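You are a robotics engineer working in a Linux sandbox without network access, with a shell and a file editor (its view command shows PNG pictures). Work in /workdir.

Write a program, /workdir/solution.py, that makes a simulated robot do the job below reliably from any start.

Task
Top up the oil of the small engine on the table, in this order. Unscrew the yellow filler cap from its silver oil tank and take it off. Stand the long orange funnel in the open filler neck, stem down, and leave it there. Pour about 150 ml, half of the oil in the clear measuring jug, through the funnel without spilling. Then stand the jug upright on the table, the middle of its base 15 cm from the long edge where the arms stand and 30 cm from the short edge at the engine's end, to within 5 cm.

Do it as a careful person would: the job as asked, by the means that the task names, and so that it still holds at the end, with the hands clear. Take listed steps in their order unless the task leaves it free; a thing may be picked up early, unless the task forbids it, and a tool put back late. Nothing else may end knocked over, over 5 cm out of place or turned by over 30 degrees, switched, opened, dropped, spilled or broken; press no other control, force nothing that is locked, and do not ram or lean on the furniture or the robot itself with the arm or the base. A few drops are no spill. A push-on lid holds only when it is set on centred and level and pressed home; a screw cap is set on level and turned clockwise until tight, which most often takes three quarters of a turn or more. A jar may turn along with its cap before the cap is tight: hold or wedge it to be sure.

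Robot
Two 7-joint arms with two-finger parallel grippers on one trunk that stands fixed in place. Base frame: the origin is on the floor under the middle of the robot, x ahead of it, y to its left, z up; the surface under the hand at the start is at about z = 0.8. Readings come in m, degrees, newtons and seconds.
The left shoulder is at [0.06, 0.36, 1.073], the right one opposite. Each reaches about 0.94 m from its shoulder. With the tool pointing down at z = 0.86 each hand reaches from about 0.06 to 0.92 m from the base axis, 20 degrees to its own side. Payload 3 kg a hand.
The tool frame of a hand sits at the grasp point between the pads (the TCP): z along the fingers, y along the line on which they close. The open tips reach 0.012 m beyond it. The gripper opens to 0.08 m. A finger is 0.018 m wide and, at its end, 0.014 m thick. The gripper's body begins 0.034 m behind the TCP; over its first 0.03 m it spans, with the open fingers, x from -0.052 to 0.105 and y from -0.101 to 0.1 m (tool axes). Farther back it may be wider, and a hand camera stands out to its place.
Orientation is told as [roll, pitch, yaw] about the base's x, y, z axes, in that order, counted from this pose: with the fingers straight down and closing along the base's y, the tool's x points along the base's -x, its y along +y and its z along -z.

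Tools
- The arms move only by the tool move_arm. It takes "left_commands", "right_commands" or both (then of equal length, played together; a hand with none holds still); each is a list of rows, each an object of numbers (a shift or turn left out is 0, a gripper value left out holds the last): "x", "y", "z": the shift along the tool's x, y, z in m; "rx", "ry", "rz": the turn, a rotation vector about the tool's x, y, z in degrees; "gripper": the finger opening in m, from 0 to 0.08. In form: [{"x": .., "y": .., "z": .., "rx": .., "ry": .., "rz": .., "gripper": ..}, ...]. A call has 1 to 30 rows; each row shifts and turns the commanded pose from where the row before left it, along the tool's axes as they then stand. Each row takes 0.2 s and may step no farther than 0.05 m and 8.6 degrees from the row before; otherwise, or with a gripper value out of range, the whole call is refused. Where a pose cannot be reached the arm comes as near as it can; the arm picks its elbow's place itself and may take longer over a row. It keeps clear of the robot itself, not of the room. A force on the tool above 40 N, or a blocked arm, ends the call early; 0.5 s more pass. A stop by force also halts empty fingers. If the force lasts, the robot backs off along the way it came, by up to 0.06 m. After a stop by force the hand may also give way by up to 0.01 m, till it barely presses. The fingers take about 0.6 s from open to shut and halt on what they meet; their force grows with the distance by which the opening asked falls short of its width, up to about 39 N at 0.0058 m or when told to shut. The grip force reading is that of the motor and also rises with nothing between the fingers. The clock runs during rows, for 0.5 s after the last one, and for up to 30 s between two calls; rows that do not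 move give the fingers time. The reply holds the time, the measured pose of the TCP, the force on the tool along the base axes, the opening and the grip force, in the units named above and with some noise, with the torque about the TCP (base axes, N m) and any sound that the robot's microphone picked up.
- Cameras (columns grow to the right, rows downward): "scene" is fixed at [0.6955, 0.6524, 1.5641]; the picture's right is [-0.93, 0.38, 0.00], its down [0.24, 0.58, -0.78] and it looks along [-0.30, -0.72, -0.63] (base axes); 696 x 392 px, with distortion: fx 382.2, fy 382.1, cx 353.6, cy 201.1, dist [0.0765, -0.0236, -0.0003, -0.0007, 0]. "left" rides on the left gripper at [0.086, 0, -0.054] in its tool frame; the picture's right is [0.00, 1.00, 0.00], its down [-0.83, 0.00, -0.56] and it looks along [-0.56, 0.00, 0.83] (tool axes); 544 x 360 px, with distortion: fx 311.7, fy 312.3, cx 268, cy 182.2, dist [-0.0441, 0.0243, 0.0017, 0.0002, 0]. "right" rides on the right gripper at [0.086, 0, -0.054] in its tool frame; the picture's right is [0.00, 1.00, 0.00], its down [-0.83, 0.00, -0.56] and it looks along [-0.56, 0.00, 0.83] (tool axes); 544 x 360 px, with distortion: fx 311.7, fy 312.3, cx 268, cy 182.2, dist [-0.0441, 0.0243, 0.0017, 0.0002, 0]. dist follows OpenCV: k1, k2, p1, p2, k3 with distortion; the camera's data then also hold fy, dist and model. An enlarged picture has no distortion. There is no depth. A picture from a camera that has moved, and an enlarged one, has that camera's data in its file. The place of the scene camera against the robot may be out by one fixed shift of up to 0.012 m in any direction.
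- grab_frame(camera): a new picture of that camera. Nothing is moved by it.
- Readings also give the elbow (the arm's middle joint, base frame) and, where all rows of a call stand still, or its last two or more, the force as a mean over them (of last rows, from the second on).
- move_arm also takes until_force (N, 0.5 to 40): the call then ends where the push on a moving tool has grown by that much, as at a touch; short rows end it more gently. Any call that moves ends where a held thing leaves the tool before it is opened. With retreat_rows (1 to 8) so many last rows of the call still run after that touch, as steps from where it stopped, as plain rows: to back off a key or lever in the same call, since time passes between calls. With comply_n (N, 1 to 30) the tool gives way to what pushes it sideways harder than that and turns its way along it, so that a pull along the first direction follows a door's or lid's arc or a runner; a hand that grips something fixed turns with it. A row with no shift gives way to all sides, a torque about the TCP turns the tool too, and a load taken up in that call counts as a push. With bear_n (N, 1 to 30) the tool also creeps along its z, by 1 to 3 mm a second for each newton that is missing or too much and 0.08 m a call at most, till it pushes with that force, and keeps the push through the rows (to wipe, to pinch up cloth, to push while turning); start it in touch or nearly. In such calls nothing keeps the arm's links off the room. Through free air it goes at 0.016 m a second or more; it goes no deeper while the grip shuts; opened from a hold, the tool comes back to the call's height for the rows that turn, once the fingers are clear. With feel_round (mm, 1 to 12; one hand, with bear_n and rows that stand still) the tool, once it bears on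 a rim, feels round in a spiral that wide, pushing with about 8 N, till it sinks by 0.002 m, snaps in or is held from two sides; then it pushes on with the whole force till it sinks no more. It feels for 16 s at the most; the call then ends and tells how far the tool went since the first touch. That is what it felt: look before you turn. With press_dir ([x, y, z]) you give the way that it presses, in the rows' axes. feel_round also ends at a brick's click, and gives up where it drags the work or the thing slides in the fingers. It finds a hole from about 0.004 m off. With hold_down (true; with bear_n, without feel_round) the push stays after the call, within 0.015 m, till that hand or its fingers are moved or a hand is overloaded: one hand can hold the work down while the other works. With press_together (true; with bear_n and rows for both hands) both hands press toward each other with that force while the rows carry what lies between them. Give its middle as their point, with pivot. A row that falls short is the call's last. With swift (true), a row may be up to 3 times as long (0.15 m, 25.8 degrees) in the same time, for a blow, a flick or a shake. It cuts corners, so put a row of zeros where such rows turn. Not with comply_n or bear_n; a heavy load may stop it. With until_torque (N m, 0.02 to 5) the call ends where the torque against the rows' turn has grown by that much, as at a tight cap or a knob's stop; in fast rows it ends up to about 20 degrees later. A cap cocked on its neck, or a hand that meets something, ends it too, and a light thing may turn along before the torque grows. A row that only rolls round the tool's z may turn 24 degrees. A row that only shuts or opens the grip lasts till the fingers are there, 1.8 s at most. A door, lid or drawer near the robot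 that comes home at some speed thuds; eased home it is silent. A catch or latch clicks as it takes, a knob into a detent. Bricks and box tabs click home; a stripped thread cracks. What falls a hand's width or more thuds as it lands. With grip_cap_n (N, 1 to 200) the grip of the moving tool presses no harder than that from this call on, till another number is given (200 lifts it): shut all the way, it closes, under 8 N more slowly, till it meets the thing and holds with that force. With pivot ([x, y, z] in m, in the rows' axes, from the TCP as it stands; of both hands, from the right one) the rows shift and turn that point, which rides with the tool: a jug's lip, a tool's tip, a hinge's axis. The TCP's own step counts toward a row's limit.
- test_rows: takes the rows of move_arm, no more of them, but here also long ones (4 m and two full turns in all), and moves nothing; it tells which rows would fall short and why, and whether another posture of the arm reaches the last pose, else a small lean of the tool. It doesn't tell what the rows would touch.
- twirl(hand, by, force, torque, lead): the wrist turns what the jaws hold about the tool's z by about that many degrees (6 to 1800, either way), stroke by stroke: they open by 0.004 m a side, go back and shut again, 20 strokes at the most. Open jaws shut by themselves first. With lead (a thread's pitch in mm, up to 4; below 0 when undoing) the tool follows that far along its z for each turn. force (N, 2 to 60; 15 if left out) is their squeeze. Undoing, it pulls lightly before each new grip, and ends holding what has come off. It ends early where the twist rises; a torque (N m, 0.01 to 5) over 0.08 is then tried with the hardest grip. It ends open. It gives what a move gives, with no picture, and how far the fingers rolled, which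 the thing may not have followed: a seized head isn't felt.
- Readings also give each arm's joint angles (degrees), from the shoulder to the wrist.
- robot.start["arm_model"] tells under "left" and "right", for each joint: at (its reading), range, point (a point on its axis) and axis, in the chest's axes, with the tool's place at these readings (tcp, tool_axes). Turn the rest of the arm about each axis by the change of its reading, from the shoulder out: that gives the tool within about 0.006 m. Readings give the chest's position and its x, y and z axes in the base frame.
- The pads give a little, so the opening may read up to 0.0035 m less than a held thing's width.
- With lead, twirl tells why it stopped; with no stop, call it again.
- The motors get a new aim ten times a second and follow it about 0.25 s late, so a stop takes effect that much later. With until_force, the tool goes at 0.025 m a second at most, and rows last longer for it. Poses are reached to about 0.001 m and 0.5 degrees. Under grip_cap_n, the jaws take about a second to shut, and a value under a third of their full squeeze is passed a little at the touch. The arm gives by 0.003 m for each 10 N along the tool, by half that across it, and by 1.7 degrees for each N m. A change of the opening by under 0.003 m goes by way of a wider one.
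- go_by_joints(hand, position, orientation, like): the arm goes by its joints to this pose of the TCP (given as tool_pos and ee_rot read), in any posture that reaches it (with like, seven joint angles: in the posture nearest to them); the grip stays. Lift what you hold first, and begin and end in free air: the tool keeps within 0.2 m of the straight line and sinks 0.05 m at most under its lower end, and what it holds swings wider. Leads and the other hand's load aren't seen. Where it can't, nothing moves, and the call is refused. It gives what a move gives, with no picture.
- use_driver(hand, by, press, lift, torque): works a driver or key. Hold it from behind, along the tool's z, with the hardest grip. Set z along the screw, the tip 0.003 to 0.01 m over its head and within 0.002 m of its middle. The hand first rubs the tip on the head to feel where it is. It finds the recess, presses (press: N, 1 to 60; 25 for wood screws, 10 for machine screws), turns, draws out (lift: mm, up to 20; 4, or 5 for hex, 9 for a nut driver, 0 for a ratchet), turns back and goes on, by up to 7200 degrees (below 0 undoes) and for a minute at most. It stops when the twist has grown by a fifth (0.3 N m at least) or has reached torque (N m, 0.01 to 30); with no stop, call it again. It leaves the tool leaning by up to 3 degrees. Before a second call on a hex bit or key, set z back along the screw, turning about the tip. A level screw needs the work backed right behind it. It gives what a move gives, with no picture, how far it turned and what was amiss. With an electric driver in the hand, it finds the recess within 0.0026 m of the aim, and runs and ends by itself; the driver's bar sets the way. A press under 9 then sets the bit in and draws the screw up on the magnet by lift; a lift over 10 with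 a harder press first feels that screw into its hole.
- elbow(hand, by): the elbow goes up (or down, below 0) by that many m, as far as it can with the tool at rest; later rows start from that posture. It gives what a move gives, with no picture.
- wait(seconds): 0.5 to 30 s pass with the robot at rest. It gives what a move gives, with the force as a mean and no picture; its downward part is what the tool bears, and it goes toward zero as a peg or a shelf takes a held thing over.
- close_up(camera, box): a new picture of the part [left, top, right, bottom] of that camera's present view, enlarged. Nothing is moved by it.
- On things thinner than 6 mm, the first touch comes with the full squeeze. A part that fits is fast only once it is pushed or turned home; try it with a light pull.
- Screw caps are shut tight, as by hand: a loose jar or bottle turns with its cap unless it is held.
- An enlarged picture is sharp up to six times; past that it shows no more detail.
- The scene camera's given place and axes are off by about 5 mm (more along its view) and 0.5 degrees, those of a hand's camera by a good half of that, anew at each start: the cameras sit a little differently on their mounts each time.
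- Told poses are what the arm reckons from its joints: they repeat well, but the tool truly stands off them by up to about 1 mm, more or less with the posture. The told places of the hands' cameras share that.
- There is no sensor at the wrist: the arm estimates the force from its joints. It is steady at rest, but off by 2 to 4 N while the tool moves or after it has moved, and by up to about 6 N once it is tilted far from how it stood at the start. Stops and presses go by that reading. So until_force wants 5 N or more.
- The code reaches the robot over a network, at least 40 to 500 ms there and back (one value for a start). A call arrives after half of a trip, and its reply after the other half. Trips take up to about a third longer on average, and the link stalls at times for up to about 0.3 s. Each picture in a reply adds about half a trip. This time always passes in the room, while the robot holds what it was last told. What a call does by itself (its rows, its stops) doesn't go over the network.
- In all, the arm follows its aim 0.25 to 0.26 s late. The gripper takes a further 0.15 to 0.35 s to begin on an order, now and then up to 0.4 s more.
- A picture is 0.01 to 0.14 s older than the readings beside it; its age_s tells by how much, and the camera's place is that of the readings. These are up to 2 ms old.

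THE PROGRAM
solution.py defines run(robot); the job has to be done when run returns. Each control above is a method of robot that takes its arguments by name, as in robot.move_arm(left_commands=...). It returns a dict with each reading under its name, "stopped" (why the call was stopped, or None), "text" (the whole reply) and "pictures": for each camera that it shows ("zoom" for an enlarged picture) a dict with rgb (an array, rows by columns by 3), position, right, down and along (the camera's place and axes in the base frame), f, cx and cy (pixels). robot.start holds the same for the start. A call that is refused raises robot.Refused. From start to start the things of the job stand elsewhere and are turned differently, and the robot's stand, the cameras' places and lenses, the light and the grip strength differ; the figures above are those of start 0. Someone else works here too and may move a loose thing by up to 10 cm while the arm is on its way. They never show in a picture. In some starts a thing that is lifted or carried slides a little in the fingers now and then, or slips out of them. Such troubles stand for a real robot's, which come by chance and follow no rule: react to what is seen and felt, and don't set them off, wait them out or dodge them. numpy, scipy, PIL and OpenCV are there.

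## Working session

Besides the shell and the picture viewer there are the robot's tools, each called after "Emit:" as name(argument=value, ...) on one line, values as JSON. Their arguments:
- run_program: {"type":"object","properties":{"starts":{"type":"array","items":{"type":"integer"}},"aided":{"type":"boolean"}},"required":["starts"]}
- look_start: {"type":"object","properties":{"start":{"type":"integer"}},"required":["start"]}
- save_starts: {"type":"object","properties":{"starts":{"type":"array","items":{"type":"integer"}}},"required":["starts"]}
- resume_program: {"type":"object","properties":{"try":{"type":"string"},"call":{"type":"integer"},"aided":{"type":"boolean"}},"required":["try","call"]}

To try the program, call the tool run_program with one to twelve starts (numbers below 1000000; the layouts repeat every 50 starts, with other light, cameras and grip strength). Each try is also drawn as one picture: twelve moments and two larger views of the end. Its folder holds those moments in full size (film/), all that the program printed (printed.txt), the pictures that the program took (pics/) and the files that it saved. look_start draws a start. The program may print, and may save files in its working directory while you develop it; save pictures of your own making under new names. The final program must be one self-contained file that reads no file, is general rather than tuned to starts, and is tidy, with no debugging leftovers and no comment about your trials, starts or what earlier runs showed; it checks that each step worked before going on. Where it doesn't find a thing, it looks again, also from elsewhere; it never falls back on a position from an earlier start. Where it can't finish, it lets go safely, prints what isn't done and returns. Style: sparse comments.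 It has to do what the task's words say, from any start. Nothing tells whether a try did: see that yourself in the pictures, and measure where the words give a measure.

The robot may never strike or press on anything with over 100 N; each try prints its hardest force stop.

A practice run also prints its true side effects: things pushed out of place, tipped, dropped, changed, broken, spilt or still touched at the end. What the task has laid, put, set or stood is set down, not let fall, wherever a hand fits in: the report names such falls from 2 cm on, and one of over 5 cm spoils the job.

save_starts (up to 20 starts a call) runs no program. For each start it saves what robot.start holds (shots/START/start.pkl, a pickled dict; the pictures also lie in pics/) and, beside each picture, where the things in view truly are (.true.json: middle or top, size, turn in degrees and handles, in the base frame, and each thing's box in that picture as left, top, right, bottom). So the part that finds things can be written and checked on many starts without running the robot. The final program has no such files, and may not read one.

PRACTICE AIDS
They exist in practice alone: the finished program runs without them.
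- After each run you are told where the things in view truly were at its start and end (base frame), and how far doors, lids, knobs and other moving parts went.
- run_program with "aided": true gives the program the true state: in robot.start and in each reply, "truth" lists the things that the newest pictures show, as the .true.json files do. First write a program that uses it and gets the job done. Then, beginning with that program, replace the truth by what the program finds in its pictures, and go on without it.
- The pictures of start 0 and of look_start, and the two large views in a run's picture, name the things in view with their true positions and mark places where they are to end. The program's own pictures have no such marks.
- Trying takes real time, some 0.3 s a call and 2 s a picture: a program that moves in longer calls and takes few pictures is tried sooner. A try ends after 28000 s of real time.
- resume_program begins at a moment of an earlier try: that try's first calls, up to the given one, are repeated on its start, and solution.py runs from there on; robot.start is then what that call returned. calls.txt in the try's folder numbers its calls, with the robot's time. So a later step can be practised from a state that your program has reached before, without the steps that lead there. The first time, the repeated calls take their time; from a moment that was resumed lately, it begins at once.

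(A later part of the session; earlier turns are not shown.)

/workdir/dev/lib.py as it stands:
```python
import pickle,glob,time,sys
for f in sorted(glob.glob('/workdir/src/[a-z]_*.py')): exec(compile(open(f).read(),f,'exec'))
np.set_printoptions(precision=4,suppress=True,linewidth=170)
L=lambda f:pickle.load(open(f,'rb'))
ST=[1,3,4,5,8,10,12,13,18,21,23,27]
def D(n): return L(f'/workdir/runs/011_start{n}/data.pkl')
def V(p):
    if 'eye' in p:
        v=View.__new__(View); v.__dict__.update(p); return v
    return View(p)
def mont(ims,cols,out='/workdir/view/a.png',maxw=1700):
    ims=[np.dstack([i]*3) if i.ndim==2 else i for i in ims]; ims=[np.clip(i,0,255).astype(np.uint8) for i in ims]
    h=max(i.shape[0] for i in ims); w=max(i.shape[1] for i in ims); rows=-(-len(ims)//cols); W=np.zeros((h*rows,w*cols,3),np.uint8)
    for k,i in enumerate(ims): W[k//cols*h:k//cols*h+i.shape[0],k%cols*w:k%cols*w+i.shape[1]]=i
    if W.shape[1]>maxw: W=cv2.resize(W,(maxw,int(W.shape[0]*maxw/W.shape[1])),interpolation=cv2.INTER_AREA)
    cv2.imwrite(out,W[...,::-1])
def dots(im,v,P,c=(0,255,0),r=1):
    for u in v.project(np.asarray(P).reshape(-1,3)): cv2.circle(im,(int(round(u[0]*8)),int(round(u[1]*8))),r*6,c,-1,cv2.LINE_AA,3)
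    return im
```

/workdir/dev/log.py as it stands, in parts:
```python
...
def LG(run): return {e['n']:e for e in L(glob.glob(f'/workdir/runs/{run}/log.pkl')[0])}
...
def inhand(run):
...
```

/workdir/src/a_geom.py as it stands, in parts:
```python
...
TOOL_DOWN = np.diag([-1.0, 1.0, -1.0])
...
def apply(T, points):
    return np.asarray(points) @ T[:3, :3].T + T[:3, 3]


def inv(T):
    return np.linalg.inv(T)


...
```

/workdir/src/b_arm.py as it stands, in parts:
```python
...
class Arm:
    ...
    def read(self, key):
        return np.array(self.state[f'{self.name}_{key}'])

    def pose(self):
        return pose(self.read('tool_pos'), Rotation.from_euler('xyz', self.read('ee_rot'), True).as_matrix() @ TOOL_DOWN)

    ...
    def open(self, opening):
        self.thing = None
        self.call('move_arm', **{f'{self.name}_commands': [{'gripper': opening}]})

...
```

Emit:
run_program(starts=[100,101,102,106,107,109,110,111], aided=true)

```text
start 100: the program ran to its end; ended at 322 s after 182 calls; force stops 0; side effects: none; picture: runs/014_start100/film.png
truly, at the start (base frame, m): engine oil sump middle [0.66, -0.17, 0.94], turned -90.0 degrees; long funnel middle [0.584, 0.243, 0.824], turned 118.0 degrees; oil filler neck top [0.7, -0.17, 0.947], turned -90.0 degrees; measuring jug middle [0.332, 0.111, 0.872], turned 122.0 degrees; table front strip top [0.305, 0.35, 0.8], turned -90.0 degrees; throttle lever middle [0.798, -0.247, 1.127], turned to -0.0 degrees (shut 0.0, open 40.0); sooty spark plug middle [0.799, -0.17, 1.15], turned -90.0 degrees; air filter latch middle [0.787, -0.378, 1.131], turned to 0.0 degrees (shut 0.0, open 90.0); oil filler cap middle [0.7, -0.17, 1.021], turned -90.0 degrees; air filter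 lid middle [0.831, -0.338, 1.118], turned to -0.0 degrees (shut 0.0, open 105.0); choke lever middle [0.798, -0.266, 1.047], turned to -0.0 degrees (shut 0.0, open 40.0)
truly, at the end (base frame, m): engine oil sump middle [0.66, -0.17, 0.94], turned -90.0 degrees; long funnel middle [0.696, -0.165, 1.075], turned 124.0 degrees; oil filler neck top [0.7, -0.17, 0.947], turned -90.0 degrees; measuring jug middle [0.346, -0.145, 0.872], turned 25.0 degrees; table front strip top [0.305, 0.35, 0.8], turned -90.0 degrees
truly, parts that move: throttle lever turns from 0 (shut) to 40 (open) degrees: -0 at the start, -0 to -0 on the way, -0 at the end; air filter latch turns from 0 (shut) to 90 (open) degrees: 0 at the start, 0 to 0 on the way, 0 at the end; air filter lid turns from 0 (shut) to 105 (open) degrees: -0 at the start, -0 to -0 on the way, -0 at the end; choke lever turns from 0 (shut) to 40 (open) degrees: -0 at the start, -0 to -0 on the way, -0 at the end; oil drain valve turns from 0 (shut) to 90 (open) degrees: 0 at the start, 0 to 0 on the way, 0 at the end; release button slides from 0 (shut) to 4 (open) mm: -0 at the start, -0 to -0 on the way, -0 at the end; flywheel turns from 0 (shut) to 360 (open) degrees: 0 at the start, 0 to 0 on the way, 0 at the end; battery master switch turns from 0 (shut) to 90 (open) degrees: 0 at the start, 0 to 0 on the way, 0 at the end
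19-58 t=97 unscrew True
69-76 t=132 take (True, 'right', 'funnel', 0.0288)
77-92 t=161 insert True
  scale 91.4
100-108 t=188 take (True, 'right', 'jug', 0.0028)
  slide 109 pour_oil True [-1.2 10.4 -0.6]
  slide 111 pour_oil False [ 0.  20.8 -0.6]
  slide 112 pour_oil False [ 0.8 31.  -1. ]
  slide 114 set_down False [ 0.8 31.  -1. ]
  slide 116 set_down False [ 3.6 44.6 -0.2]
  stop 117 203.4 set_down move_arm stopped in row 1 (right hand): the held thing left the tool; the commanded pose is now the measured one
The jug slipped out of the hand.
  scale 90.3
125-134 t=230 take (True, 'right', 'jug', 0.0032)
  slide 135 pour_oil False [-2.2 15.2 -0.8]
  slide 136 set_down False [-1.8 26.2 -0.4]
  slide 138 set_down False [-1.  33.  -1.2]
  scale 90.1
146-154 t=262 take (True, 'right', 'jug', 0.0031)
  slide 157 pour_oil True [-0.8  0.6 -1. ]
gauge 45 48 0.8933000000000006 True True
end 182 322.0 poured 150

start 101: the program ran to its end; ended at 315 s after 162 calls; force stops 0; side effects: none; picture: runs/014_start101/film.png
truly, at the start (base frame, m): engine oil sump middle [0.66, -0.32, 0.94], turned -90.0 degrees; long funnel middle [0.584, 0.093, 0.824], turned 118.0 degrees; oil filler neck top [0.7, -0.32, 0.947], turned -90.0 degrees; measuring jug middle [0.382, -0.237, 0.872], turned -100.0 degrees; table front strip top [0.305, 0.2, 0.8], turned -90.0 degrees; throttle lever middle [0.798, -0.397, 1.127], turned to -0.0 degrees (shut 0.0, open 40.0); sooty spark plug middle [0.799, -0.32, 1.15], turned -90.0 degrees; air filter latch middle [0.788, -0.528, 1.131], turned to 0.0 degrees (shut 0.0, open 90.0); oil filler cap middle [0.7, -0.32, 1.021], turned -90.0 degrees; air filter lid middle [0.831, -0.488, 1.118], turned to -0.0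 degrees (shut 0.0, open 105.0); choke lever middle [0.798, -0.415, 1.047], turned to -0.0 degrees (shut 0.0, open 40.0); short tape strip middle [0.537, 0.19, 0.868], turned -93.0 degrees; long tape strip middle [0.588, 0.198, 0.868], turned -93.0 degrees; kinked tape strip middle [0.612, 0.188, 0.867], turned -93.0 degrees
truly, at the end (base frame, m): engine oil sump middle [0.66, -0.32, 0.94], turned -90.0 degrees; long funnel middle [0.696, -0.315, 1.075], turned 124.0 degrees; oil filler neck top [0.7, -0.32, 0.947], turned -90.0 degrees; measuring jug middle [0.348, -0.297, 0.872], turned -26.0 degrees; table front strip top [0.305, 0.2, 0.8], turned -90.0 degrees
truly, parts that move: throttle lever turns from 0 (shut) to 40 (open) degrees: -0 at the start, -0 to -0 on the way, -0 at the end; air filter latch turns from 0 (shut) to 90 (open) degrees: 0 at the start, 0 to 0 on the way, 0 at the end; air filter lid turns from 0 (shut) to 105 (open) degrees: -0 at the start, -0 to -0 on the way, -0 at the end; choke lever turns from 0 (shut) to 40 (open) degrees: -0 at the start, -0 to -0 on the way, -0 at the end; oil drain valve turns from 0 (shut) to 90 (open) degrees: 0 at the start, 0 to 0 on the way, 0 at the end; flywheel turns from 0 (shut) to 360 (open) degrees: 0 at the start, 0 to 0 on the way, 0 at the end; release button slides from 0 (shut) to 4 (open) mm: -0 at the start, -0 to -0 on the way, -0 at the end; battery master switch turns from 0 (shut) to 90 (open) degrees: 0 at the start, 0 to 0 on the way, 0 at the end
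22-61 t=106 unscrew True
72-79 t=145 take (True, 'right', 'funnel', 0.0285)
80-95 t=177 insert True
  scale 96.8
105-114 t=214 take (True, 'left', 'jug', 0.003)
  slide 115 set_down True [0.4 0.8 0. ]
  scale 92.9
125-133 t=251 take (True, 'right', 'jug', 0.0034)
gauge 55 48 0.8931000000000007 True True
end 162 314.6 poured 150

start 102: the program ran to its end; ended at 297 s after 158 calls; force stops 0; side effects: none; picture: runs/014_start102/film.png
truly, at the start (base frame, m): engine oil sump middle [0.66, -0.17, 0.94], turned -90.0 degrees; long funnel middle [0.584, 0.243, 0.824], turned 118.0 degrees; oil filler neck top [0.7, -0.17, 0.947], turned -90.0 degrees; measuring jug middle [0.312, 0.028, 0.872], turned -124.0 degrees; table front strip top [0.305, 0.35, 0.8], turned -90.0 degrees; throttle lever middle [0.798, -0.247, 1.127], turned to -0.0 degrees (shut 0.0, open 40.0); air filter latch middle [0.787, -0.378, 1.131], turned to 0.0 degrees (shut 0.0, open 90.0); sooty spark plug middle [0.799, -0.17, 1.15], turned -90.0 degrees; air filter lid middle [0.831, -0.338, 1.118], turned to -0.0 degrees (shut 0.0, open 105.0); oil filler cap middle [0.7, -0.17, 1.021], turned -90.0 degrees; choke lever middle [0.798, -0.266, 1.047], turned to -0.0 degrees (shut 0.0, open 40.0); release button middle [0.652, -0.405, 0.928], slid to -0.0 (shut 0.0, open 0.004); oil drain valve middle [0.608, -0.216, 0.894], turned to 0.0 degrees (shut 0.0, open 90.0); used oil filter middle [0.705, -0.275, 0.896], turned -90.0 degrees
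truly, at the end (base frame, m): engine oil sump middle [0.66, -0.17, 0.94], turned -90.0 degrees; long funnel middle [0.697, -0.165, 1.075], turned 116.0 degrees; oil filler neck top [0.7, -0.17, 0.947], turned -90.0 degrees; measuring jug middle [0.346, -0.135, 0.872], turned 25.0 degrees; table front strip top [0.305, 0.35, 0.8], turned -90.0 degrees
truly, parts that move: throttle lever turns from 0 (shut) to 40 (open) degrees: -0 at the start, -0 to -0 on the way, -0 at the end; air filter latch turns from 0 (shut) to 90 (open) degrees: 0 at the start, 0 to 0 on the way, 0 at the end; air filter lid turns from 0 (shut) to 105 (open) degrees: -0 at the start, -0 to -0 on the way, -0 at the end; choke lever turns from 0 (shut) to 40 (open) degrees: -0 at the start, -0 to -0 on the way, -0 at the end; release button slides from 0 (shut) to 4 (open) mm: -0 at the start, -0 to -0 on the way, -0 at the end; oil drain valve turns from 0 (shut) to 90 (open) degrees: 0 at the start, 0 to 0 on the way, 0 at the end; flywheel turns from 0 (shut) to 360 (open) degrees: 0 at the start, 0 to 0 on the way, 0 at the end; battery master switch turns from 0 (shut) to 90 (open) degrees: 0 at the start, 0 to 0 on the way, 0 at the end
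19-64 t=105 unscrew True
74-81 t=143 take (True, 'right', 'funnel', 0.0297)
82-97 t=171 insert True
  scale 92.0
106-114 t=206 take (True, 'right', 'jug', 0.0028)
  scale 92.0
123-131 t=236 take (True, 'right', 'jug', 0.0028)
gauge 55 48 0.8906000000000006 True True
end 158 296.9 poured 150

start 106: the program ran to its end; ended at 249 s after 138 calls; force stops 0; side effects: none; picture: runs/014_start106/film.png
truly, at the start (base frame, m): engine oil sump middle [0.66, -0.32, 0.94], turned -90.0 degrees; long funnel middle [0.584, 0.093, 0.824], turned 118.0 degrees; oil filler neck top [0.7, -0.32, 0.947], turned -90.0 degrees; measuring jug middle [0.426, -0.161, 0.872], turned 32.0 degrees; table front strip top [0.305, 0.2, 0.8], turned -90.0 degrees; air filter latch middle [0.788, -0.528, 1.131], turned to 0.0 degrees (shut 0.0, open 90.0); throttle lever middle [0.798, -0.397, 1.127], turned to -0.0 degrees (shut 0.0, open 40.0); oil filler cap middle [0.7, -0.32, 1.021], turned -90.0 degrees; release button middle [0.653, -0.555, 0.928], slid to -0.0 (shut 0.0, open 0.004); short tape strip middle [0.537, 0.19, 0.868], turned -93.0 degrees; sooty spark plug middle [0.799, -0.32, 1.15], turned -90.0 degrees; kinked tape strip middle [0.612, 0.188, 0.867], turned -93.0 degrees; long tape strip middle [0.588, 0.198, 0.868], turned -93.0 degrees; air filter lid middle [0.831, -0.488, 1.118], turned to -0.0 degrees (shut 0.0, open 105.0); choke lever middle [0.798, -0.415, 1.047], turned to -0.0 degrees (shut 0.0, open 40.0); oil drain valve middle [0.608, -0.366, 0.894], turned to 0.0 degrees (shut 0.0, open 90.0)
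truly, at the end (base frame, m): engine oil sump middle [0.66, -0.32, 0.94], turned -90.0 degrees; long funnel middle [0.698, -0.314, 1.074], turned 116.0 degrees; oil filler neck top [0.7, -0.32, 0.947], turned -90.0 degrees; measuring jug middle [0.349, -0.294, 0.872], turned -25.0 degrees; table front strip top [0.305, 0.2, 0.8], turned -90.0 degrees
truly, parts that move: air filter latch turns from 0 (shut) to 90 (open) degrees: 0 at the start, 0 to 0 on the way, 0 at the end; throttle lever turns from 0 (shut) to 40 (open) degrees: -0 at the start, -0 to -0 on the way, -0 at the end; release button slides from 0 (shut) to 4 (open) mm: -0 at the start, -0 to -0 on the way, -0 at the end; air filter lid turns from 0 (shut) to 105 (open) degrees: -0 at the start, -0 to -0 on the way, -0 at the end; choke lever turns from 0 (shut) to 40 (open) degrees: -0 at the start, -0 to -0 on the way, -0 at the end; oil drain valve turns from 0 (shut) to 90 (open) degrees: 0 at the start, 0 to 0 on the way, 0 at the end; flywheel turns from 0 (shut) to 360 (open) degrees: 0 at the start, 0 to 0 on the way, 0 at the end; battery master switch turns from 0 (shut) to 90 (open) degrees: 0 at the start, 0 to 0 on the way, 0 at the end
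20-59 t=97 unscrew True
70-77 t=135 take (True, 'right', 'funnel', 0.0296)
78-93 t=166 insert True
  scale 89.9
102-110 t=193 take (True, 'right', 'jug', 0.0027)
gauge 45 48 0.8936000000000006 True True
end 138 249.1 poured 150

start 107: the program ran to its end; ended at 313 s after 170 calls; force stops 0; side effects: none; picture: runs/014_start107/film.png
truly, at the start (base frame, m): engine oil sump middle [0.66, -0.27, 0.94], turned -90.0 degrees; long funnel middle [0.584, 0.143, 0.824], turned 118.0 degrees; oil filler neck top [0.7, -0.27, 0.947], turned -90.0 degrees; measuring jug middle [0.302, -0.074, 0.872], turned -93.0 degrees; table front strip top [0.305, 0.25, 0.8], turned -90.0 degrees; air filter latch middle [0.788, -0.478, 1.131], turned to 0.0 degrees (shut 0.0, open 90.0); throttle lever middle [0.798, -0.347, 1.127], turned to -0.0 degrees (shut 0.0, open 40.0); air filter lid middle [0.831, -0.438, 1.118], turned to -0.0 degrees (shut 0.0, open 105.0); oil filler cap middle [0.7, -0.27, 1.021], turned -90.0 degrees; release button middle [0.653, -0.505, 0.928], slid to -0.0 (shut 0.0, open 0.004); sooty spark plug middle [0.799, -0.27, 1.15], turned -90.0 degrees; choke lever middle [0.798, -0.365, 1.047], turned to -0.0 degrees (shut 0.0, open 40.0); oil drain valve middle [0.608, -0.316, 0.894], turned to 0.0 degrees (shut 0.0, open 90.0); battery master switch middle [0.649, -0.451, 0.865], turned to 0.0 degrees (shut 0.0, open 90.0); crank button middle [0.653, -0.51, 0.864], slid to -0.0 (shut 0.0, open 0.004); used oil filter middle [0.705, -0.375, 0.896], turned -90.0 degrees
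truly, at the end (base frame, m): engine oil sump middle [0.66, -0.27, 0.94], turned -90.0 degrees; long funnel middle [0.697, -0.265, 1.075], turned 124.0 degrees; oil filler neck top [0.7, -0.27, 0.947], turned -90.0 degrees; measuring jug middle [0.353, -0.246, 0.872], turned -25.0 degrees; table front strip top [0.305, 0.25, 0.8], turned -90.0 degrees
truly, parts that move: air filter latch turns from 0 (shut) to 90 (open) degrees: 0 at the start, 0 to 0 on the way, 0 at the end; throttle lever turns from 0 (shut) to 40 (open) degrees: -0 at the start, -0 to -0 on the way, -0 at the end; air filter lid turns from 0 (shut) to 105 (open) degrees: -0 at the start, -0 to -0 on the way, -0 at the end; release button slides from 0 (shut) to 4 (open) mm: -0 at the start, -0 to -0 on the way, -0 at the end; choke lever turns from 0 (shut) to 40 (open) degrees: -0 at the start, -0 to -0 on the way, -0 at the end; oil drain valve turns from 0 (shut) to 90 (open) degrees: 0 at the start, 0 to 0 on the way, 0 at the end; battery master switch turns from 0 (shut) to 90 (open) degrees: 0 at the start, 0 to 0 on the way, 0 at the end; crank button slides from 0 (shut) to 4 (open) mm: -0 at the start, -0 to -0 on the way, -0 at the end
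22-61 t=101 unscrew True
72-79 t=137 take (False, 'right', 'funnel', 0.0382)
81-88 t=152 take (True, 'right', 'funnel', 0.0299)
89-104 t=182 insert True
  scale 96.7
114-123 t=218 take (True, 'left', 'jug', 0.0029)
  scale 91.0
133-141 t=252 take (True, 'right', 'jug', 0.0029)
gauge 55 48 0.8904000000000005 True True
end 170 312.9 poured 150

start 109: the program ran to its end; ended at 282 s after 137 calls; force stops 0; side effects: none; picture: runs/014_start109/film.png
truly, at the start (base frame, m): engine oil sump middle [0.71, -0.22, 0.94], turned -90.0 degrees; long funnel middle [0.634, 0.192, 0.824], turned 118.0 degrees; oil filler neck top [0.75, -0.22, 0.947], turned -90.0 degrees; measuring jug middle [0.409, -0.019, 0.872], turned 156.0 degrees; table front strip top [0.355, 0.3, 0.8], turned -90.0 degrees; air filter latch middle [0.837, -0.428, 1.131], turned to 0.0 degrees (shut 0.0, open 90.0); throttle lever middle [0.848, -0.297, 1.127], turned to -0.0 degrees (shut 0.0, open 40.0); oil filler cap middle [0.75, -0.22, 1.021], turned -90.0 degrees; sooty spark plug middle [0.849, -0.22, 1.15], turned -90.0 degrees; air filter lid middle [0.881, -0.388, 1.118], turned to -0.0 degrees (shut 0.0, open 105.0); choke lever middle [0.848, -0.316, 1.047], turned to -0.0 degrees (shut 0.0, open 40.0); release button middle [0.702, -0.455, 0.928], slid to -0.0 (shut 0.0, open 0.004); oil drain valve middle [0.658, -0.266, 0.894], turned to 0.0 degrees (shut 0.0, open 90.0); battery master switch middle [0.699, -0.401, 0.865], turned to 0.0 degrees (shut 0.0, open 90.0)
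truly, at the end (base frame, m): engine oil sump middle [0.71, -0.22, 0.94], turned -90.0 degrees; long funnel middle [0.747, -0.215, 1.075], turned 120.0 degrees; oil filler neck top [0.75, -0.22, 0.947], turned -90.0 degrees; measuring jug middle [0.398, -0.186, 0.872], turned 45.0 degrees; table front strip top [0.355, 0.3, 0.8], turned -90.0 degrees
truly, parts that move: air filter latch turns from 0 (shut) to 90 (open) degrees: 0 at the start, 0 to 0 on the way, 0 at the end; throttle lever turns from 0 (shut) to 40 (open) degrees: -0 at the start, -0 to -0 on the way, -0 at the end; air filter lid turns from 0 (shut) to 105 (open) degrees: -0 at the start, -0 to -0 on the way, -0 at the end; choke lever turns from 0 (shut) to 40 (open) degrees: -0 at the start, -0 to -0 on the way, -0 at the end; release button slides from 0 (shut) to 4 (open) mm: -0 at the start, -0 to -0 on the way, -0 at the end; oil drain valve turns from 0 (shut) to 90 (open) degrees: 0 at the start, 0 to 0 on the way, 0 at the end; battery master switch turns from 0 (shut) to 90 (open) degrees: 0 at the start, 0 to 0 on the way, 0 at the end; flywheel turns from 0 (shut) to 360 (open) degrees: 0 at the start, 0 to 0 on the way, 0 at the end
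19-58 t=109 unscrew True
69-76 t=148 take (True, 'right', 'funnel', 0.0292)
77-93 t=183 insert True
  scale 96.1
101-109 t=214 take (True, 'right', 'jug', 0.0027)
gauge 55 48 0.8915000000000006 True True
end 137 281.9 poured 150

start 110: the program ran to its end; ended at 264 s after 159 calls; force stops 0; side effects: spilled 8 ml or g; something was spilt; picture: runs/014_start110/film.png
truly, at the start (base frame, m): engine oil sump middle [0.66, -0.27, 0.94], turned -90.0 degrees; long funnel middle [0.584, 0.143, 0.824], turned 118.0 degrees; oil filler neck top [0.7, -0.27, 0.947], turned -90.0 degrees; measuring jug middle [0.25, -0.016, 0.872], turned 164.0 degrees; table front strip top [0.305, 0.25, 0.8], turned -90.0 degrees; sooty spark plug middle [0.799, -0.27, 1.15], turned -90.0 degrees; throttle lever middle [0.798, -0.347, 1.127], turned to -0.0 degrees (shut 0.0, open 40.0); oil filler cap middle [0.7, -0.27, 1.021], turned -90.0 degrees; air filter latch middle [0.788, -0.478, 1.131], turned to 0.0 degrees (shut 0.0, open 90.0); air filter lid middle [0.831, -0.438, 1.118], turned to -0.0 degrees (shut 0.0, open 105.0); choke lever middle [0.798, -0.365, 1.047], turned to -0.0 degrees (shut 0.0, open 40.0)
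truly, at the end (base frame, m): engine oil sump middle [0.66, -0.27, 0.94], turned -90.0 degrees; long funnel middle [0.695, -0.263, 1.074], turned 112.0 degrees; oil filler neck top [0.7, -0.27, 0.947], turned -90.0 degrees; measuring jug middle [0.345, -0.275, 0.872], turned 24.0 degrees; table front strip top [0.305, 0.25, 0.8], turned -90.0 degrees
truly, parts that move: throttle lever turns from 0 (shut) to 40 (open) degrees: -0 at the start, -0 to -0 on the way, -0 at the end; air filter latch turns from 0 (shut) to 90 (open) degrees: 0 at the start, 0 to 0 on the way, 0 at the end; air filter lid turns from 0 (shut) to 105 (open) degrees: -0 at the start, -0 to -0 on the way, -0 at the end; choke lever turns from 0 (shut) to 40 (open) degrees: -0 at the start, -0 to -0 on the way, -0 at the end; oil drain valve turns from 0 (shut) to 90 (open) degrees: 0 at the start, 0 to 0 on the way, 0 at the end; flywheel turns from 0 (shut) to 360 (open) degrees: 0 at the start, 0 to 0 on the way, 0 at the end; release button slides from 0 (shut) to 4 (open) mm: -0 at the start, -0 to -0 on the way, -0 at the end; battery master switch turns from 0 (shut) to 90 (open) degrees: 0 at the start, 0 to 0 on the way, 0 at the end
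20-59 t=92 unscrew True
70-77 t=125 take (True, 'right', 'funnel', 0.0281)
  see_funnel 84 insert ([-1.0, -1.0, 8.0], 0.9)
78-93 t=153 insert True
  see_funnel 96 stand_funnel ([4.0, -2.0, 2.0], 4.2)
  scale 95.2
102-110 t=179 take (True, 'right', 'jug', 0.0033)
  slide 111 pour_oil False [-1.4 15.2 -2.8]
  slide 112 set_down False [-1.8 16.4 -2.4]
  slide 114 set_down False [-1.8 16.4 -2.4]
  scale 94.5
122-130 t=208 take (True, 'right', 'jug', 0.0037)
  slide 131 pour_oil True [ 0.4  1.2 -0.4]
  slide 141 pour_oil True [-1.8  2.  -2. ]
gauge 55 48 0.8889000000000005 True True
end 159 264.1 poured 150

start 111: the program ran to its end; ended at 252 s after 137 calls; force stops 0; side effects: none; picture: runs/014_start111/film.png
truly, at the start (base frame, m): engine oil sump middle [0.71, -0.27, 0.94], turned -90.0 degrees; long funnel middle [0.634, 0.143, 0.824], turned 118.0 degrees; oil filler neck top [0.75, -0.27, 0.947], turned -90.0 degrees; measuring jug middle [0.312, -0.038, 0.872], turned 94.0 degrees; table front strip top [0.355, 0.25, 0.8], turned -90.0 degrees
truly, at the end (base frame, m): engine oil sump middle [0.71, -0.27, 0.94], turned -90.0 degrees; long funnel middle [0.747, -0.265, 1.075], turned 117.0 degrees; oil filler neck top [0.75, -0.27, 0.947], turned -90.0 degrees; measuring jug middle [0.396, -0.249, 0.872], turned -1.0 degrees; table front strip top [0.355, 0.25, 0.8], turned -90.0 degrees
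truly, parts that move: throttle lever turns from 0 (shut) to 40 (open) degrees: -0 at the start, -0 to -0 on the way, -0 at the end; air filter lid turns from 0 (shut) to 105 (open) degrees: -0 at the start, -0 to -0 on the way, -0 at the end; choke lever turns from 0 (shut) to 40 (open) degrees: -0 at the start, -0 to -0 on the way, -0 at the end; oil drain valve turns from 0 (shut) to 90 (open) degrees: 0 at the start, 0 to 0 on the way, 0 at the end; flywheel turns from 0 (shut) to 360 (open) degrees: 0 at the start, 0 to 0 on the way, 0 at the end; battery master switch turns from 0 (shut) to 90 (open) degrees: 0 at the start, 0 to 0 on the way, 0 at the end; release button slides from 0 (shut) to 4 (open) mm: -0 at the start, -0 to -0 on the way, -0 at the end; crank button slides from 0 (shut) to 4 (open) mm: -0 at the start, -0 to -0 on the way, -0 at the end
20-59 t=101 unscrew True
  stop 61 107.2 set_down move_arm stopped in row 15 (right hand): the held thing left the tool; the commanded pose is now the measured one
  snd 61 ['heard: thud']
The cap slipped out of the hand.
69-76 t=131 take (True, 'right', 'funnel', 0.0281)
  see_funnel 83 insert ([-2.0, 4.0, 7.0], 1.3)
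77-92 t=163 insert True
  scale 93.3
101-109 t=191 take (True, 'right', 'jug', 0.0031)
  slide 114 pour_oil True [-0.8  0.4 -1.4]
gauge 55 48 0.8922000000000007 True True
end 137 251.8 poured 150
```

```bash
cd /workdir && python3 - <<'EOF'
exec(open('/workdir/dev/log.py').read())
for r,a,b in [('014_start100',104,160),('014_start110',106,133)]:
    g=LG(r); print(r)
    for n in range(a,b):
        e=g[n]; s=e['st']; t=e['truth'].get('measuring jug')
        if s['right_grip_force']<5 and e['tag']!='take': continue
        T=pose(s['right_tool_pos'],Rotation.from_euler('xyz',s['right_ee_rot'],True).as_matrix()@TOOL_DOWN)
        print(n,e['name'][:6],e['tag'],round(s['time'],1),len(e['args'].get('right_commands',[])),s['right_tool_pos'],'F',s['right_force'],s['right_opening'],s['right_grip_force'],t and ((apply(inv(T),np.array(t['centre']))*1000).round().tolist(),t.get('tilt')))
for r in ['101','102','106','107','109','111']:
    g=LG('014_start'+r); print(r,max(e['st']['right_grip_force'] for e in g.values()),[e['st']['right_grip_force'] for e in g.values() if e['tag']=='pour_oil' and e['st']['right_grip_force']>5][:2])
EOF
```

```text
014_start100
104 move_a take 180.8 4 [0.2845, 0.1228, 0.989] F [0.2, -1.3, -0.5] 0.035 0.0 ([-9.0, -41.0, 120.0], 0)
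105 move_a take 184.2 2 [0.2884, 0.1207, 0.919] F [2.5, -1.3, -0.4] 0.035 0.0 ([-9.0, -41.0, 49.0], 0)
106 move_a take 185.7 1 [0.2882, 0.1207, 0.9193] F [3.0, -0.8, 1.1] 0.0028 52.9 ([-10.0, -41.0, 49.0], 0)
107 grab_f take 185.7 0 [0.2882, 0.1207, 0.9193] F [3.0, -0.8, 1.1] 0.0028 52.9 ([-10.0, -41.0, 49.0], 0)
108 move_a take 188.1 7 [0.288, 0.1205, 1.0196] F [0.8, -2.3, -7.8] 0.0028 52.9 ([-9.0, -39.0, 79.0], 2)
109 grab_f pour_oil 188.1 0 [0.288, 0.1205, 1.0196] F [0.8, -2.3, -7.8] 0.0028 52.9 ([-9.0, -39.0, 79.0], 2)
110 move_a pour_oil 192.7 14 [0.4114, 0.0453, 1.1378] F [0.9, -0.9, -6.8] 0.0028 53.7 ([-9.0, -39.0, 79.0], 2)
111 grab_f pour_oil 192.7 0 [0.4114, 0.0453, 1.1378] F [0.9, -0.9, -6.8] 0.0028 53.7 ([-9.0, -39.0, 79.0], 2)
112 grab_f pour_oil 192.7 0 [0.4114, 0.0453, 1.1378] F [0.9, -0.9, -6.8] 0.0028 53.7 ([-9.0, -39.0, 79.0], 1)
113 move_a pour_oil 195.7 2 [0.4096, 0.0471, 1.1584] F [1.1, -1.3, -6.2] 0.0028 52.5 ([-9.0, -39.0, 79.0], 1)
114 grab_f set_down 195.7 0 [0.4096, 0.0471, 1.1584] F [1.1, -1.3, -6.2] 0.0028 52.5 ([-9.0, -39.0, 79.0], 1)
115 move_a set_down 201.2 19 [0.2867, 0.1209, 0.9897] F [1.0, -0.9, -4.8] 0.0025 53.3 ([-8.0, -30.0, 89.0], 7)
116 grab_f set_down 201.2 0 [0.2867, 0.1209, 0.9897] F [1.0, -0.9, -4.8] 0.0025 53.3 ([-8.0, -30.0, 89.0], 7)
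117 move_a set_down 203.4 1 [0.2847, 0.1191, 0.9877] F [2.1, -0.9, -1.8] 0.0 41.3 ([-2.0, -16.0, 117.0], 0)
126 move_a take 215.7 1 [0.2986, 0.135, 1.2111] F [2.9, -3.4, 0.3] 0.0348 0.1 ([-154.0, -18.0, 303.0], 0)
127 go_by_ take 218.2 0 [0.2773, 0.1547, 1.0174] F [1.5, -2.0, 1.1] 0.0348 0.2 ([-51.0, -31.0, 142.0], 0)
128 go_by_ take 220.7 0 [0.2567, 0.1218, 1.0489] F [1.8, -1.0, -1.2] 0.0348 0.1 ([-10.0, -41.0, 180.0], 0)
129 grab_f take 220.7 0 [0.2567, 0.1218, 1.0489] F [1.8, -1.0, -1.2] 0.0348 0.1 ([-10.0, -41.0, 180.0], 0)
130 move_a take 222.6 4 [0.2594, 0.1205, 0.9888] F [3.3, 0.4, -0.4] 0.0348 0.0 ([-10.0, -41.0, 119.0], 0)
131 move_a take 226.1 2 [0.2634, 0.1187, 0.9191] F [1.7, 0.0, 0.4] 0.0348 0.0 ([-10.0, -41.0, 50.0], 0)
132 move_a take 227.4 1 [0.2635, 0.1189, 0.9193] F [0.2, -1.4, -0.8] 0.0032 52.8 ([-10.0, -41.0, 49.0], 0)
133 grab_f take 227.4 0 [0.2635, 0.1189, 0.9193] F [0.2, -1.4, -0.8] 0.0032 52.8 ([-10.0, -41.0, 49.0], 0)
134 move_a take 229.8 7 [0.2633, 0.1188, 1.0193] F [0.8, -0.8, -5.7] 0.0028 52.7 ([-9.0, -39.0, 72.0], 1)
135 grab_f pour_oil 229.8 0 [0.2633, 0.1188, 1.0193] F [0.8, -0.8, -5.7] 0.0028 52.7 ([-8.0, -40.0, 72.0], 1)
136 grab_f set_down 229.8 0 [0.2633, 0.1188, 1.0193] F [0.8, -0.8, -5.7] 0.0028 52.7 ([-9.0, -39.0, 72.0], 1)
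137 move_a set_down 233.6 5 [0.2623, 0.1215, 0.985] F [0.7, 0.2, -4.0] 0.0028 53.5 ([-8.0, -39.0, 80.0], 1)
138 grab_f set_down 233.6 0 [0.2623, 0.1215, 0.985] F [0.7, 0.2, -4.0] 0.0028 53.5 ([-8.0, -39.0, 80.0], 1)
139 move_a set_down 235.5 2 [0.2612, 0.1207, 0.9739] F [1.4, -1.1, -4.7] 0.0028 52.4 ([-8.0, -38.0, 80.0], 1)
140 move_a set_down 240.0 30 [0.2613, 0.1215, 0.9498] F [1.1, -1.3, -3.3] 0.0028 53.1 ([-8.0, -39.0, 80.0], 1)
147 move_a take 250.2 1 [0.299, 0.1369, 1.2112] F [2.2, -0.9, 1.3] 0.0347 0.0 ([-153.0, -14.0, 303.0], 0)
148 go_by_ take 253.0 0 [0.2545, 0.1233, 1.0488] F [1.6, -0.7, -1.1] 0.0347 0.1 ([-10.0, -40.0, 179.0], 0)
149 grab_f take 253.0 0 [0.2545, 0.1233, 1.0488] F [1.6, -0.7, -1.1] 0.0347 0.1 ([-10.0, -40.0, 179.0], 0)
150 move_a take 254.9 4 [0.2575, 0.1218, 0.9884] F [2.5, -1.3, 0.0] 0.0347 0.0 ([-10.0, -40.0, 119.0], 0)
151 move_a take 258.4 2 [0.261, 0.1202, 0.9188] F [2.4, -2.6, -1.2] 0.0347 0.1 ([-10.0, -40.0, 49.0], 0)
152 move_a take 259.9 1 [0.261, 0.1205, 0.9189] F [2.4, -1.1, -0.8] 0.0031 52.7 ([-10.0, -40.0, 49.0], 0)
153 grab_f take 259.9 0 [0.261, 0.1205, 0.9189] F [2.4, -1.1, -0.8] 0.0031 52.7 ([-10.0, -40.0, 49.0], 0)
154 move_a take 262.2 7 [0.2601, 0.1209, 1.0195] F [0.4, -2.1, -4.9] 0.0031 52.9 ([-10.0, -40.0, 50.0], 1)
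155 grab_f pour_oil 262.2 0 [0.2601, 0.1209, 1.0195] F [0.4, -2.1, -4.9] 0.0031 52.9 ([-10.0, -40.0, 49.0], 1)
156 move_a pour_oil 267.4 17 [0.4299, 0.036, 1.127] F [-0.2, -1.3, -5.6] 0.0028 52.7 ([-9.0, -40.0, 50.0], 1)
157 grab_f pour_oil 267.4 0 [0.4299, 0.036, 1.127] F [-0.2, -1.3, -5.6] 0.0028 52.7 ([-9.0, -40.0, 50.0], 1)
158 move_a pour_oil 273.2 20 [0.6514, 0.0388, 1.3148] F [3.1, -0.4, -6.8] 0.0028 53.1 ([-9.0, -41.0, 50.0], 42)
159 grab_f pour_oil 273.2 0 [0.6514, 0.0388, 1.3148] F [3.1, -0.4, -6.8] 0.0028 53.1 ([-9.0, -41.0, 50.0], 42)
014_start110
106 move_a take 172.4 4 [0.2124, -0.0414, 0.989] F [2.1, 0.6, 1.1] 0.0352 0.1 ([-12.0, -37.0, 119.0], 0)
107 move_a take 175.8 2 [0.2167, -0.04, 0.9195] F [1.8, 0.5, 0.4] 0.0352 0.1 ([-12.0, -36.0, 50.0], 0)
108 move_a take 177.2 1 [0.2165, -0.0397, 0.9195] F [0.7, 1.9, 0.1] 0.0033 48.9 ([-11.0, -41.0, 49.0], 0)
109 grab_f take 177.2 0 [0.2165, -0.0397, 0.9195] F [0.7, 1.9, 0.1] 0.0033 48.9 ([-11.0, -41.0, 49.0], 0)
110 move_a take 179.3 7 [0.2164, -0.0403, 1.0194] F [2.1, 0.6, -3.7] 0.003 49.3 ([-8.0, -40.0, 65.0], 3)
111 grab_f pour_oil 179.3 0 [0.2164, -0.0403, 1.0194] F [2.1, 0.6, -3.7] 0.003 49.3 ([-8.0, -40.0, 65.0], 2)
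112 grab_f set_down 179.3 0 [0.2164, -0.0403, 1.0194] F [2.1, 0.6, -3.7] 0.003 49.3 ([-8.0, -40.0, 65.0], 2)
113 move_a set_down 182.2 4 [0.2147, -0.0383, 0.9759] F [1.8, -0.4, -3.0] 0.003 49.1 ([-7.0, -40.0, 64.0], 0)
114 grab_f set_down 182.2 0 [0.2147, -0.0383, 0.9759] F [1.8, -0.4, -3.0] 0.003 49.1 ([-7.0, -40.0, 64.0], 0)
115 move_a set_down 183.8 2 [0.2148, -0.0387, 0.9577] F [2.0, 0.1, -3.1] 0.003 48.9 ([-8.0, -40.0, 65.0], 0)
116 move_a set_down 188.2 30 [0.214, -0.0391, 0.9339] F [1.2, 0.5, -2.0] 0.003 49.0 ([-8.0, -40.0, 64.0], 0)
123 move_a take 197.1 1 [0.239, -0.0054, 1.2108] F [-0.1, 1.8, 1.9] 0.0348 0.0 ([-165.0, -17.0, 296.0], 0)
124 go_by_ take 199.4 0 [0.211, -0.0446, 1.0483] F [1.4, 0.1, 1.1] 0.0348 0.1 ([-15.0, -38.0, 179.0], 0)
125 grab_f take 199.4 0 [0.211, -0.0446, 1.0483] F [1.4, 0.1, 1.1] 0.0348 0.1 ([-15.0, -38.0, 179.0], 0)
126 move_a take 201.0 4 [0.2156, -0.0406, 0.9891] F [-0.2, 1.2, 0.3] 0.0348 0.0 ([-12.0, -36.0, 119.0], 0)
127 move_a take 204.4 2 [0.2195, -0.0394, 0.9194] F [0.7, 1.0, 0.3] 0.0348 0.0 ([-12.0, -36.0, 50.0], 0)
128 move_a take 205.6 1 [0.2193, -0.0394, 0.9193] F [-0.7, 1.4, 1.1] 0.0037 49.2 ([-12.0, -41.0, 49.0], 0)
129 grab_f take 205.6 0 [0.2193, -0.0394, 0.9193] F [-0.7, 1.4, 1.1] 0.0037 49.2 ([-12.0, -41.0, 49.0], 0)
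130 move_a take 207.6 7 [0.2186, -0.0396, 1.0191] F [0.6, -0.4, -3.0] 0.0033 49.1 ([-11.0, -40.0, 49.0], 1)
131 grab_f pour_oil 207.6 0 [0.2186, -0.0396, 1.0191] F [0.6, -0.4, -3.0] 0.0033 49.1 ([-11.0, -40.0, 49.0], 1)
132 move_a pour_oil 213.6 22 [0.4092, -0.0556, 1.1284] F [0.3, 0.3, -4.6] 0.0033 49.1 ([-11.0, -40.0, 49.0], 1)
101 53.6 [52.9, 52.8]
102 48.8 [47.7, 47.1]
106 45.4 [44.9, 45.1]
107 45.6 [45.0, 44.6]
109 42.5 [41.4, 42.5]
111 50.7 [50.3, 49.5]
```

```bash
cd /workdir && ls runs/014_start110/film runs/014_start110/pics | head -70 | tr '\n' ' '; python3 - <<'EOF'
exec(open('/workdir/dev/log.py').read())
for r in ('014_start110','014_start111','014_start107'):
    print(r); inhand(r)
g=LG('014_start110')
for n in range(132,152):
    e=g[n]; s=e['st']; t=e['truth'].get('measuring jug'); f=e['truth'].get('long funnel')
    print(n,e['name'][:6],e['tag'],round(s['time'],1),len(e['args'].get('right_commands',[])),s['right_tool_pos'],'F',s['right_force'],t and (t['centre'],t.get('tilt')),f and (f['centre'],f.get('tilt')))
print(g[140]['truth'].get('measuring jug'))
EOF
```

```text
runs/014_start110/film: 00_0s.png 01_19s.png 02_39s.png 03_56s.png 04_73s.png 05_90s.png 06_111s.png 07_132s.png 08_160s.png 09_191s.png 10_233s.png 11_264s.png  runs/014_start110/pics: 000_left.json 000_left.png 000_right.json 000_right.png 000_scene.json 000_scene.png 002_right.json 002_right.png 004_left.json 004_left.png 007_right.json 007_right.png 009_left.json 009_left.png 013_zoom.json 013_zoom.png 018_zoom.json 018_zoom.png 020_zoom.json 020_zoom.png 024_right.json 024_right.png 028_right.json 028_right.png 086_zoom.json 086_zoom.png 088_right.json 088_right.png 091_right.json 091_right.png 103_zoom.json 103_zoom.png 105_zoom.json 105_zoom.png 110_zoom.json 110_zoom.png 112_zoom.json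 112_zoom.png 117_zoom.json 117_zoom.png 119_zoom.json 119_zoom.png 124_right.json 124_right.png 126_right.json 126_right.png 130_right.json 130_right.png 134_right.json 134_right.png 136_right.json 136_right.png 137_right.json 137_right.png 140_right.json 014_start110
26 39 unscrew right oil filler cap [-1. -0.  3.] yaw-rel 120 tilt 0 tool 15 w 0.0381
60 93 take_cap_off right oil filler cap [-2.  0. -0.] yaw-rel 60 tilt 0 tool 15 w 0.0385
64 105 set_down    free oil filler cap [ 0.528 -0.114  0.809] -120.0 0
76 123 take right long funnel [-1.  6.  7.] yaw-rel -91 tilt 81 tool 23 w 0.0281
77 125 take right long funnel [-4.  5.  7.] yaw-rel -91 tilt 82 tool 23 w 0.0274
91 149 insert    free long funnel [ 0.695 -0.263  1.074] 112.0 4
108 177 take right measuring jug [-11. -41.  49.] yaw-rel -125 tilt 0 tool 4 w 0.0033
110 179 take right measuring jug [ -8. -40.  65.] yaw-rel -124 tilt 3 tool 3 w 0.003
117 189 set_down    free measuring jug [ 0.253 -0.016  0.872] 163.0 0
128 206 take right measuring jug [-12. -41.  49.] yaw-rel -125 tilt 0 tool 3 w 0.0037
138 227 gauge right measuring jug [ -9. -40.  50.] yaw-rel -114 tilt 48 tool 45 w 0.003
155 257 set_down    free measuring jug [ 0.345 -0.275  0.872] 24.0 0
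014_start111
26 42 unscrew right oil filler cap [-1.  0.  4.] yaw-rel 120 tilt 0 tool 15 w 0.0382
60 102 take_cap_off right oil filler cap [-2.  0. -0.] yaw-rel 61 tilt 0 tool 15 w 0.0382
61 107 set_down    free oil filler cap [ 0.621 -0.154  0.809] -145.0 0
75 129 take right long funnel [0. 5. 7.] yaw-rel -91 tilt 81 tool 23 w 0.0281
90 159 insert    free long funnel [ 0.747 -0.265  1.075] 117.0 1
107 189 take right measuring jug [ -9. -40.  49.] yaw-rel -124 tilt 0 tool 4 w 0.0031
133 244 set_down    free measuring jug [ 0.396 -0.249  0.872] -1.0 0
014_start107
28 45 unscrew right oil filler cap [ 4. -1.  2.] yaw-rel 120 tilt 0 tool 15 w 0.0382
62 103 take_cap_off right oil filler cap [ 3. -0. -2.] yaw-rel 61 tilt 0 tool 15 w 0.0382
66 116 set_down    free oil filler cap [ 0.591 -0.106  0.809] -163.0 0
87 150 take right long funnel [11.  5.  3.] yaw-rel -91 tilt 82 tool 23 w 0.0299
102 178 insert    free long funnel [ 0.697 -0.265  1.075] 124.0 0
121 216 take left measuring jug [ -7. -41.  50.] yaw-rel -124 tilt 0 tool 4 w 0.0029
129 231 set_down    free measuring jug [ 0.319 -0.052  0.872] 0.0 0
139 250 take right measuring jug [ -6. -41.  49.] yaw-rel -123 tilt 0 tool 4 w 0.0029
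166 305 set_down    free measuring jug [ 0.353 -0.246  0.872] -25.0 0
132 move_a pour_oil 213.6 22 [0.4092, -0.0556, 1.1284] F [0.3, 0.3, -4.6] ([0.42, -0.099, 1.082], 1) ([0.695, -0.263, 1.074], 4)
133 grab_f pour_oil 213.6 0 [0.4092, -0.0556, 1.1284] F [0.3, 0.3, -4.6] ([0.42, -0.099, 1.082], 1) ([0.695, -0.263, 1.074], 4)
134 move_a pour_oil 218.8 20 [0.631, -0.0521, 1.3158] F [0.8, 0.4, -3.8] ([0.663, -0.064, 1.261], 42) ([0.695, -0.263, 1.074], 4)
135 grab_f pour_oil 218.8 0 [0.631, -0.0521, 1.3158] F [0.8, 0.4, -3.8] ([0.663, -0.064, 1.261], 42) ([0.695, -0.263, 1.074], 4)
136 move_a pour_oil 222.4 11 [0.733, -0.1632, 1.3133] F [0.0, 1.4, -4.1] ([0.768, -0.169, 1.259], 48) ([0.695, -0.263, 1.074], 4)
137 go_by_ gauge 224.5 0 [0.7331, -0.1641, 1.3128] F [1.5, 1.5, -4.6] ([0.768, -0.17, 1.259], 48) ([0.695, -0.263, 1.074], 4)
138 go_by_ gauge 226.6 0 [0.7333, -0.1637, 1.3125] F [1.4, 1.8, -5.9] ([0.768, -0.17, 1.258], 48) ([0.695, -0.263, 1.074], 4)
139 close_ gauge 226.6 0 [0.7333, -0.1637, 1.3125] F [1.4, 1.8, -5.9] ([0.768, -0.17, 1.259], 48) ([0.695, -0.263, 1.074], 4)
140 close_ see_funnel 226.6 0 [0.7333, -0.1637, 1.3125] F [1.4, 1.8, -5.9] ([0.768, -0.17, 1.259], 48) ([0.695, -0.263, 1.074], 4)
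141 grab_f pour_oil 226.6 0 [0.7333, -0.1637, 1.3125] F [1.4, 1.8, -5.9] ([0.768, -0.17, 1.259], 48) ([0.695, -0.263, 1.074], 4)
142 wait pour_oil 233.2 0 [0.7331, -0.1636, 1.3128] F [0.7, 1.1, -4.2] ([0.768, -0.17, 1.259], 48) ([0.695, -0.263, 1.074], 4)
143 grab_f pour_oil 233.2 0 [0.7331, -0.1636, 1.3128] F [0.7, 1.1, -4.2] ([0.768, -0.17, 1.259], 48) ([0.695, -0.263, 1.074], 4)
144 go_by_ pour_oil 235.5 0 [0.7331, -0.1633, 1.313] F [2.1, 1.1, -4.2] ([0.768, -0.17, 1.259], 48) ([0.695, -0.263, 1.074], 4)
145 go_by_ pour_oil 237.6 0 [0.7332, -0.1633, 1.3129] F [2.3, 0.6, -4.6] ([0.768, -0.169, 1.259], 48) ([0.695, -0.263, 1.074], 4)
146 grab_f pour_oil 237.6 0 [0.7332, -0.1633, 1.3129] F [2.3, 0.6, -4.6] ([0.768, -0.169, 1.259], 48) ([0.695, -0.263, 1.074], 4)
147 move_a pour_oil 240.6 8 [0.6324, -0.0529, 1.317] F [1.8, 1.4, -5.3] ([0.663, -0.065, 1.262], 43) ([0.695, -0.263, 1.074], 4)
148 grab_f pour_oil 240.6 0 [0.6324, -0.0529, 1.317] F [1.8, 1.4, -5.3] ([0.664, -0.065, 1.262], 43) ([0.695, -0.263, 1.074], 4)
149 move_a pour_oil 245.1 15 [0.4114, -0.0552, 1.1296] F [1.6, -0.7, -3.2] ([0.42, -0.098, 1.083], 1) ([0.695, -0.263, 1.074], 4)
150 grab_f set_down 245.1 0 [0.4114, -0.0552, 1.1296] F [1.6, -0.7, -3.2] ([0.42, -0.098, 1.083], 1) ([0.695, -0.263, 1.074], 4)
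151 move_a set_down 249.8 15 [0.3594, -0.2338, 0.9616] F [0.9, 0.1, -4.3] ([0.345, -0.276, 0.915], 1) ([0.695, -0.263, 1.074], 4)
{'name': 'measuring jug', 'centre': [0.768, -0.17, 1.259], 'size': [0.173, 0.12, 0.145], 'yaw': 56.0, 'tilt': 48, 'foot_top_z': [1.145, 1.372], 'handles': [[0.795, -0.13, 1.323]]}
```

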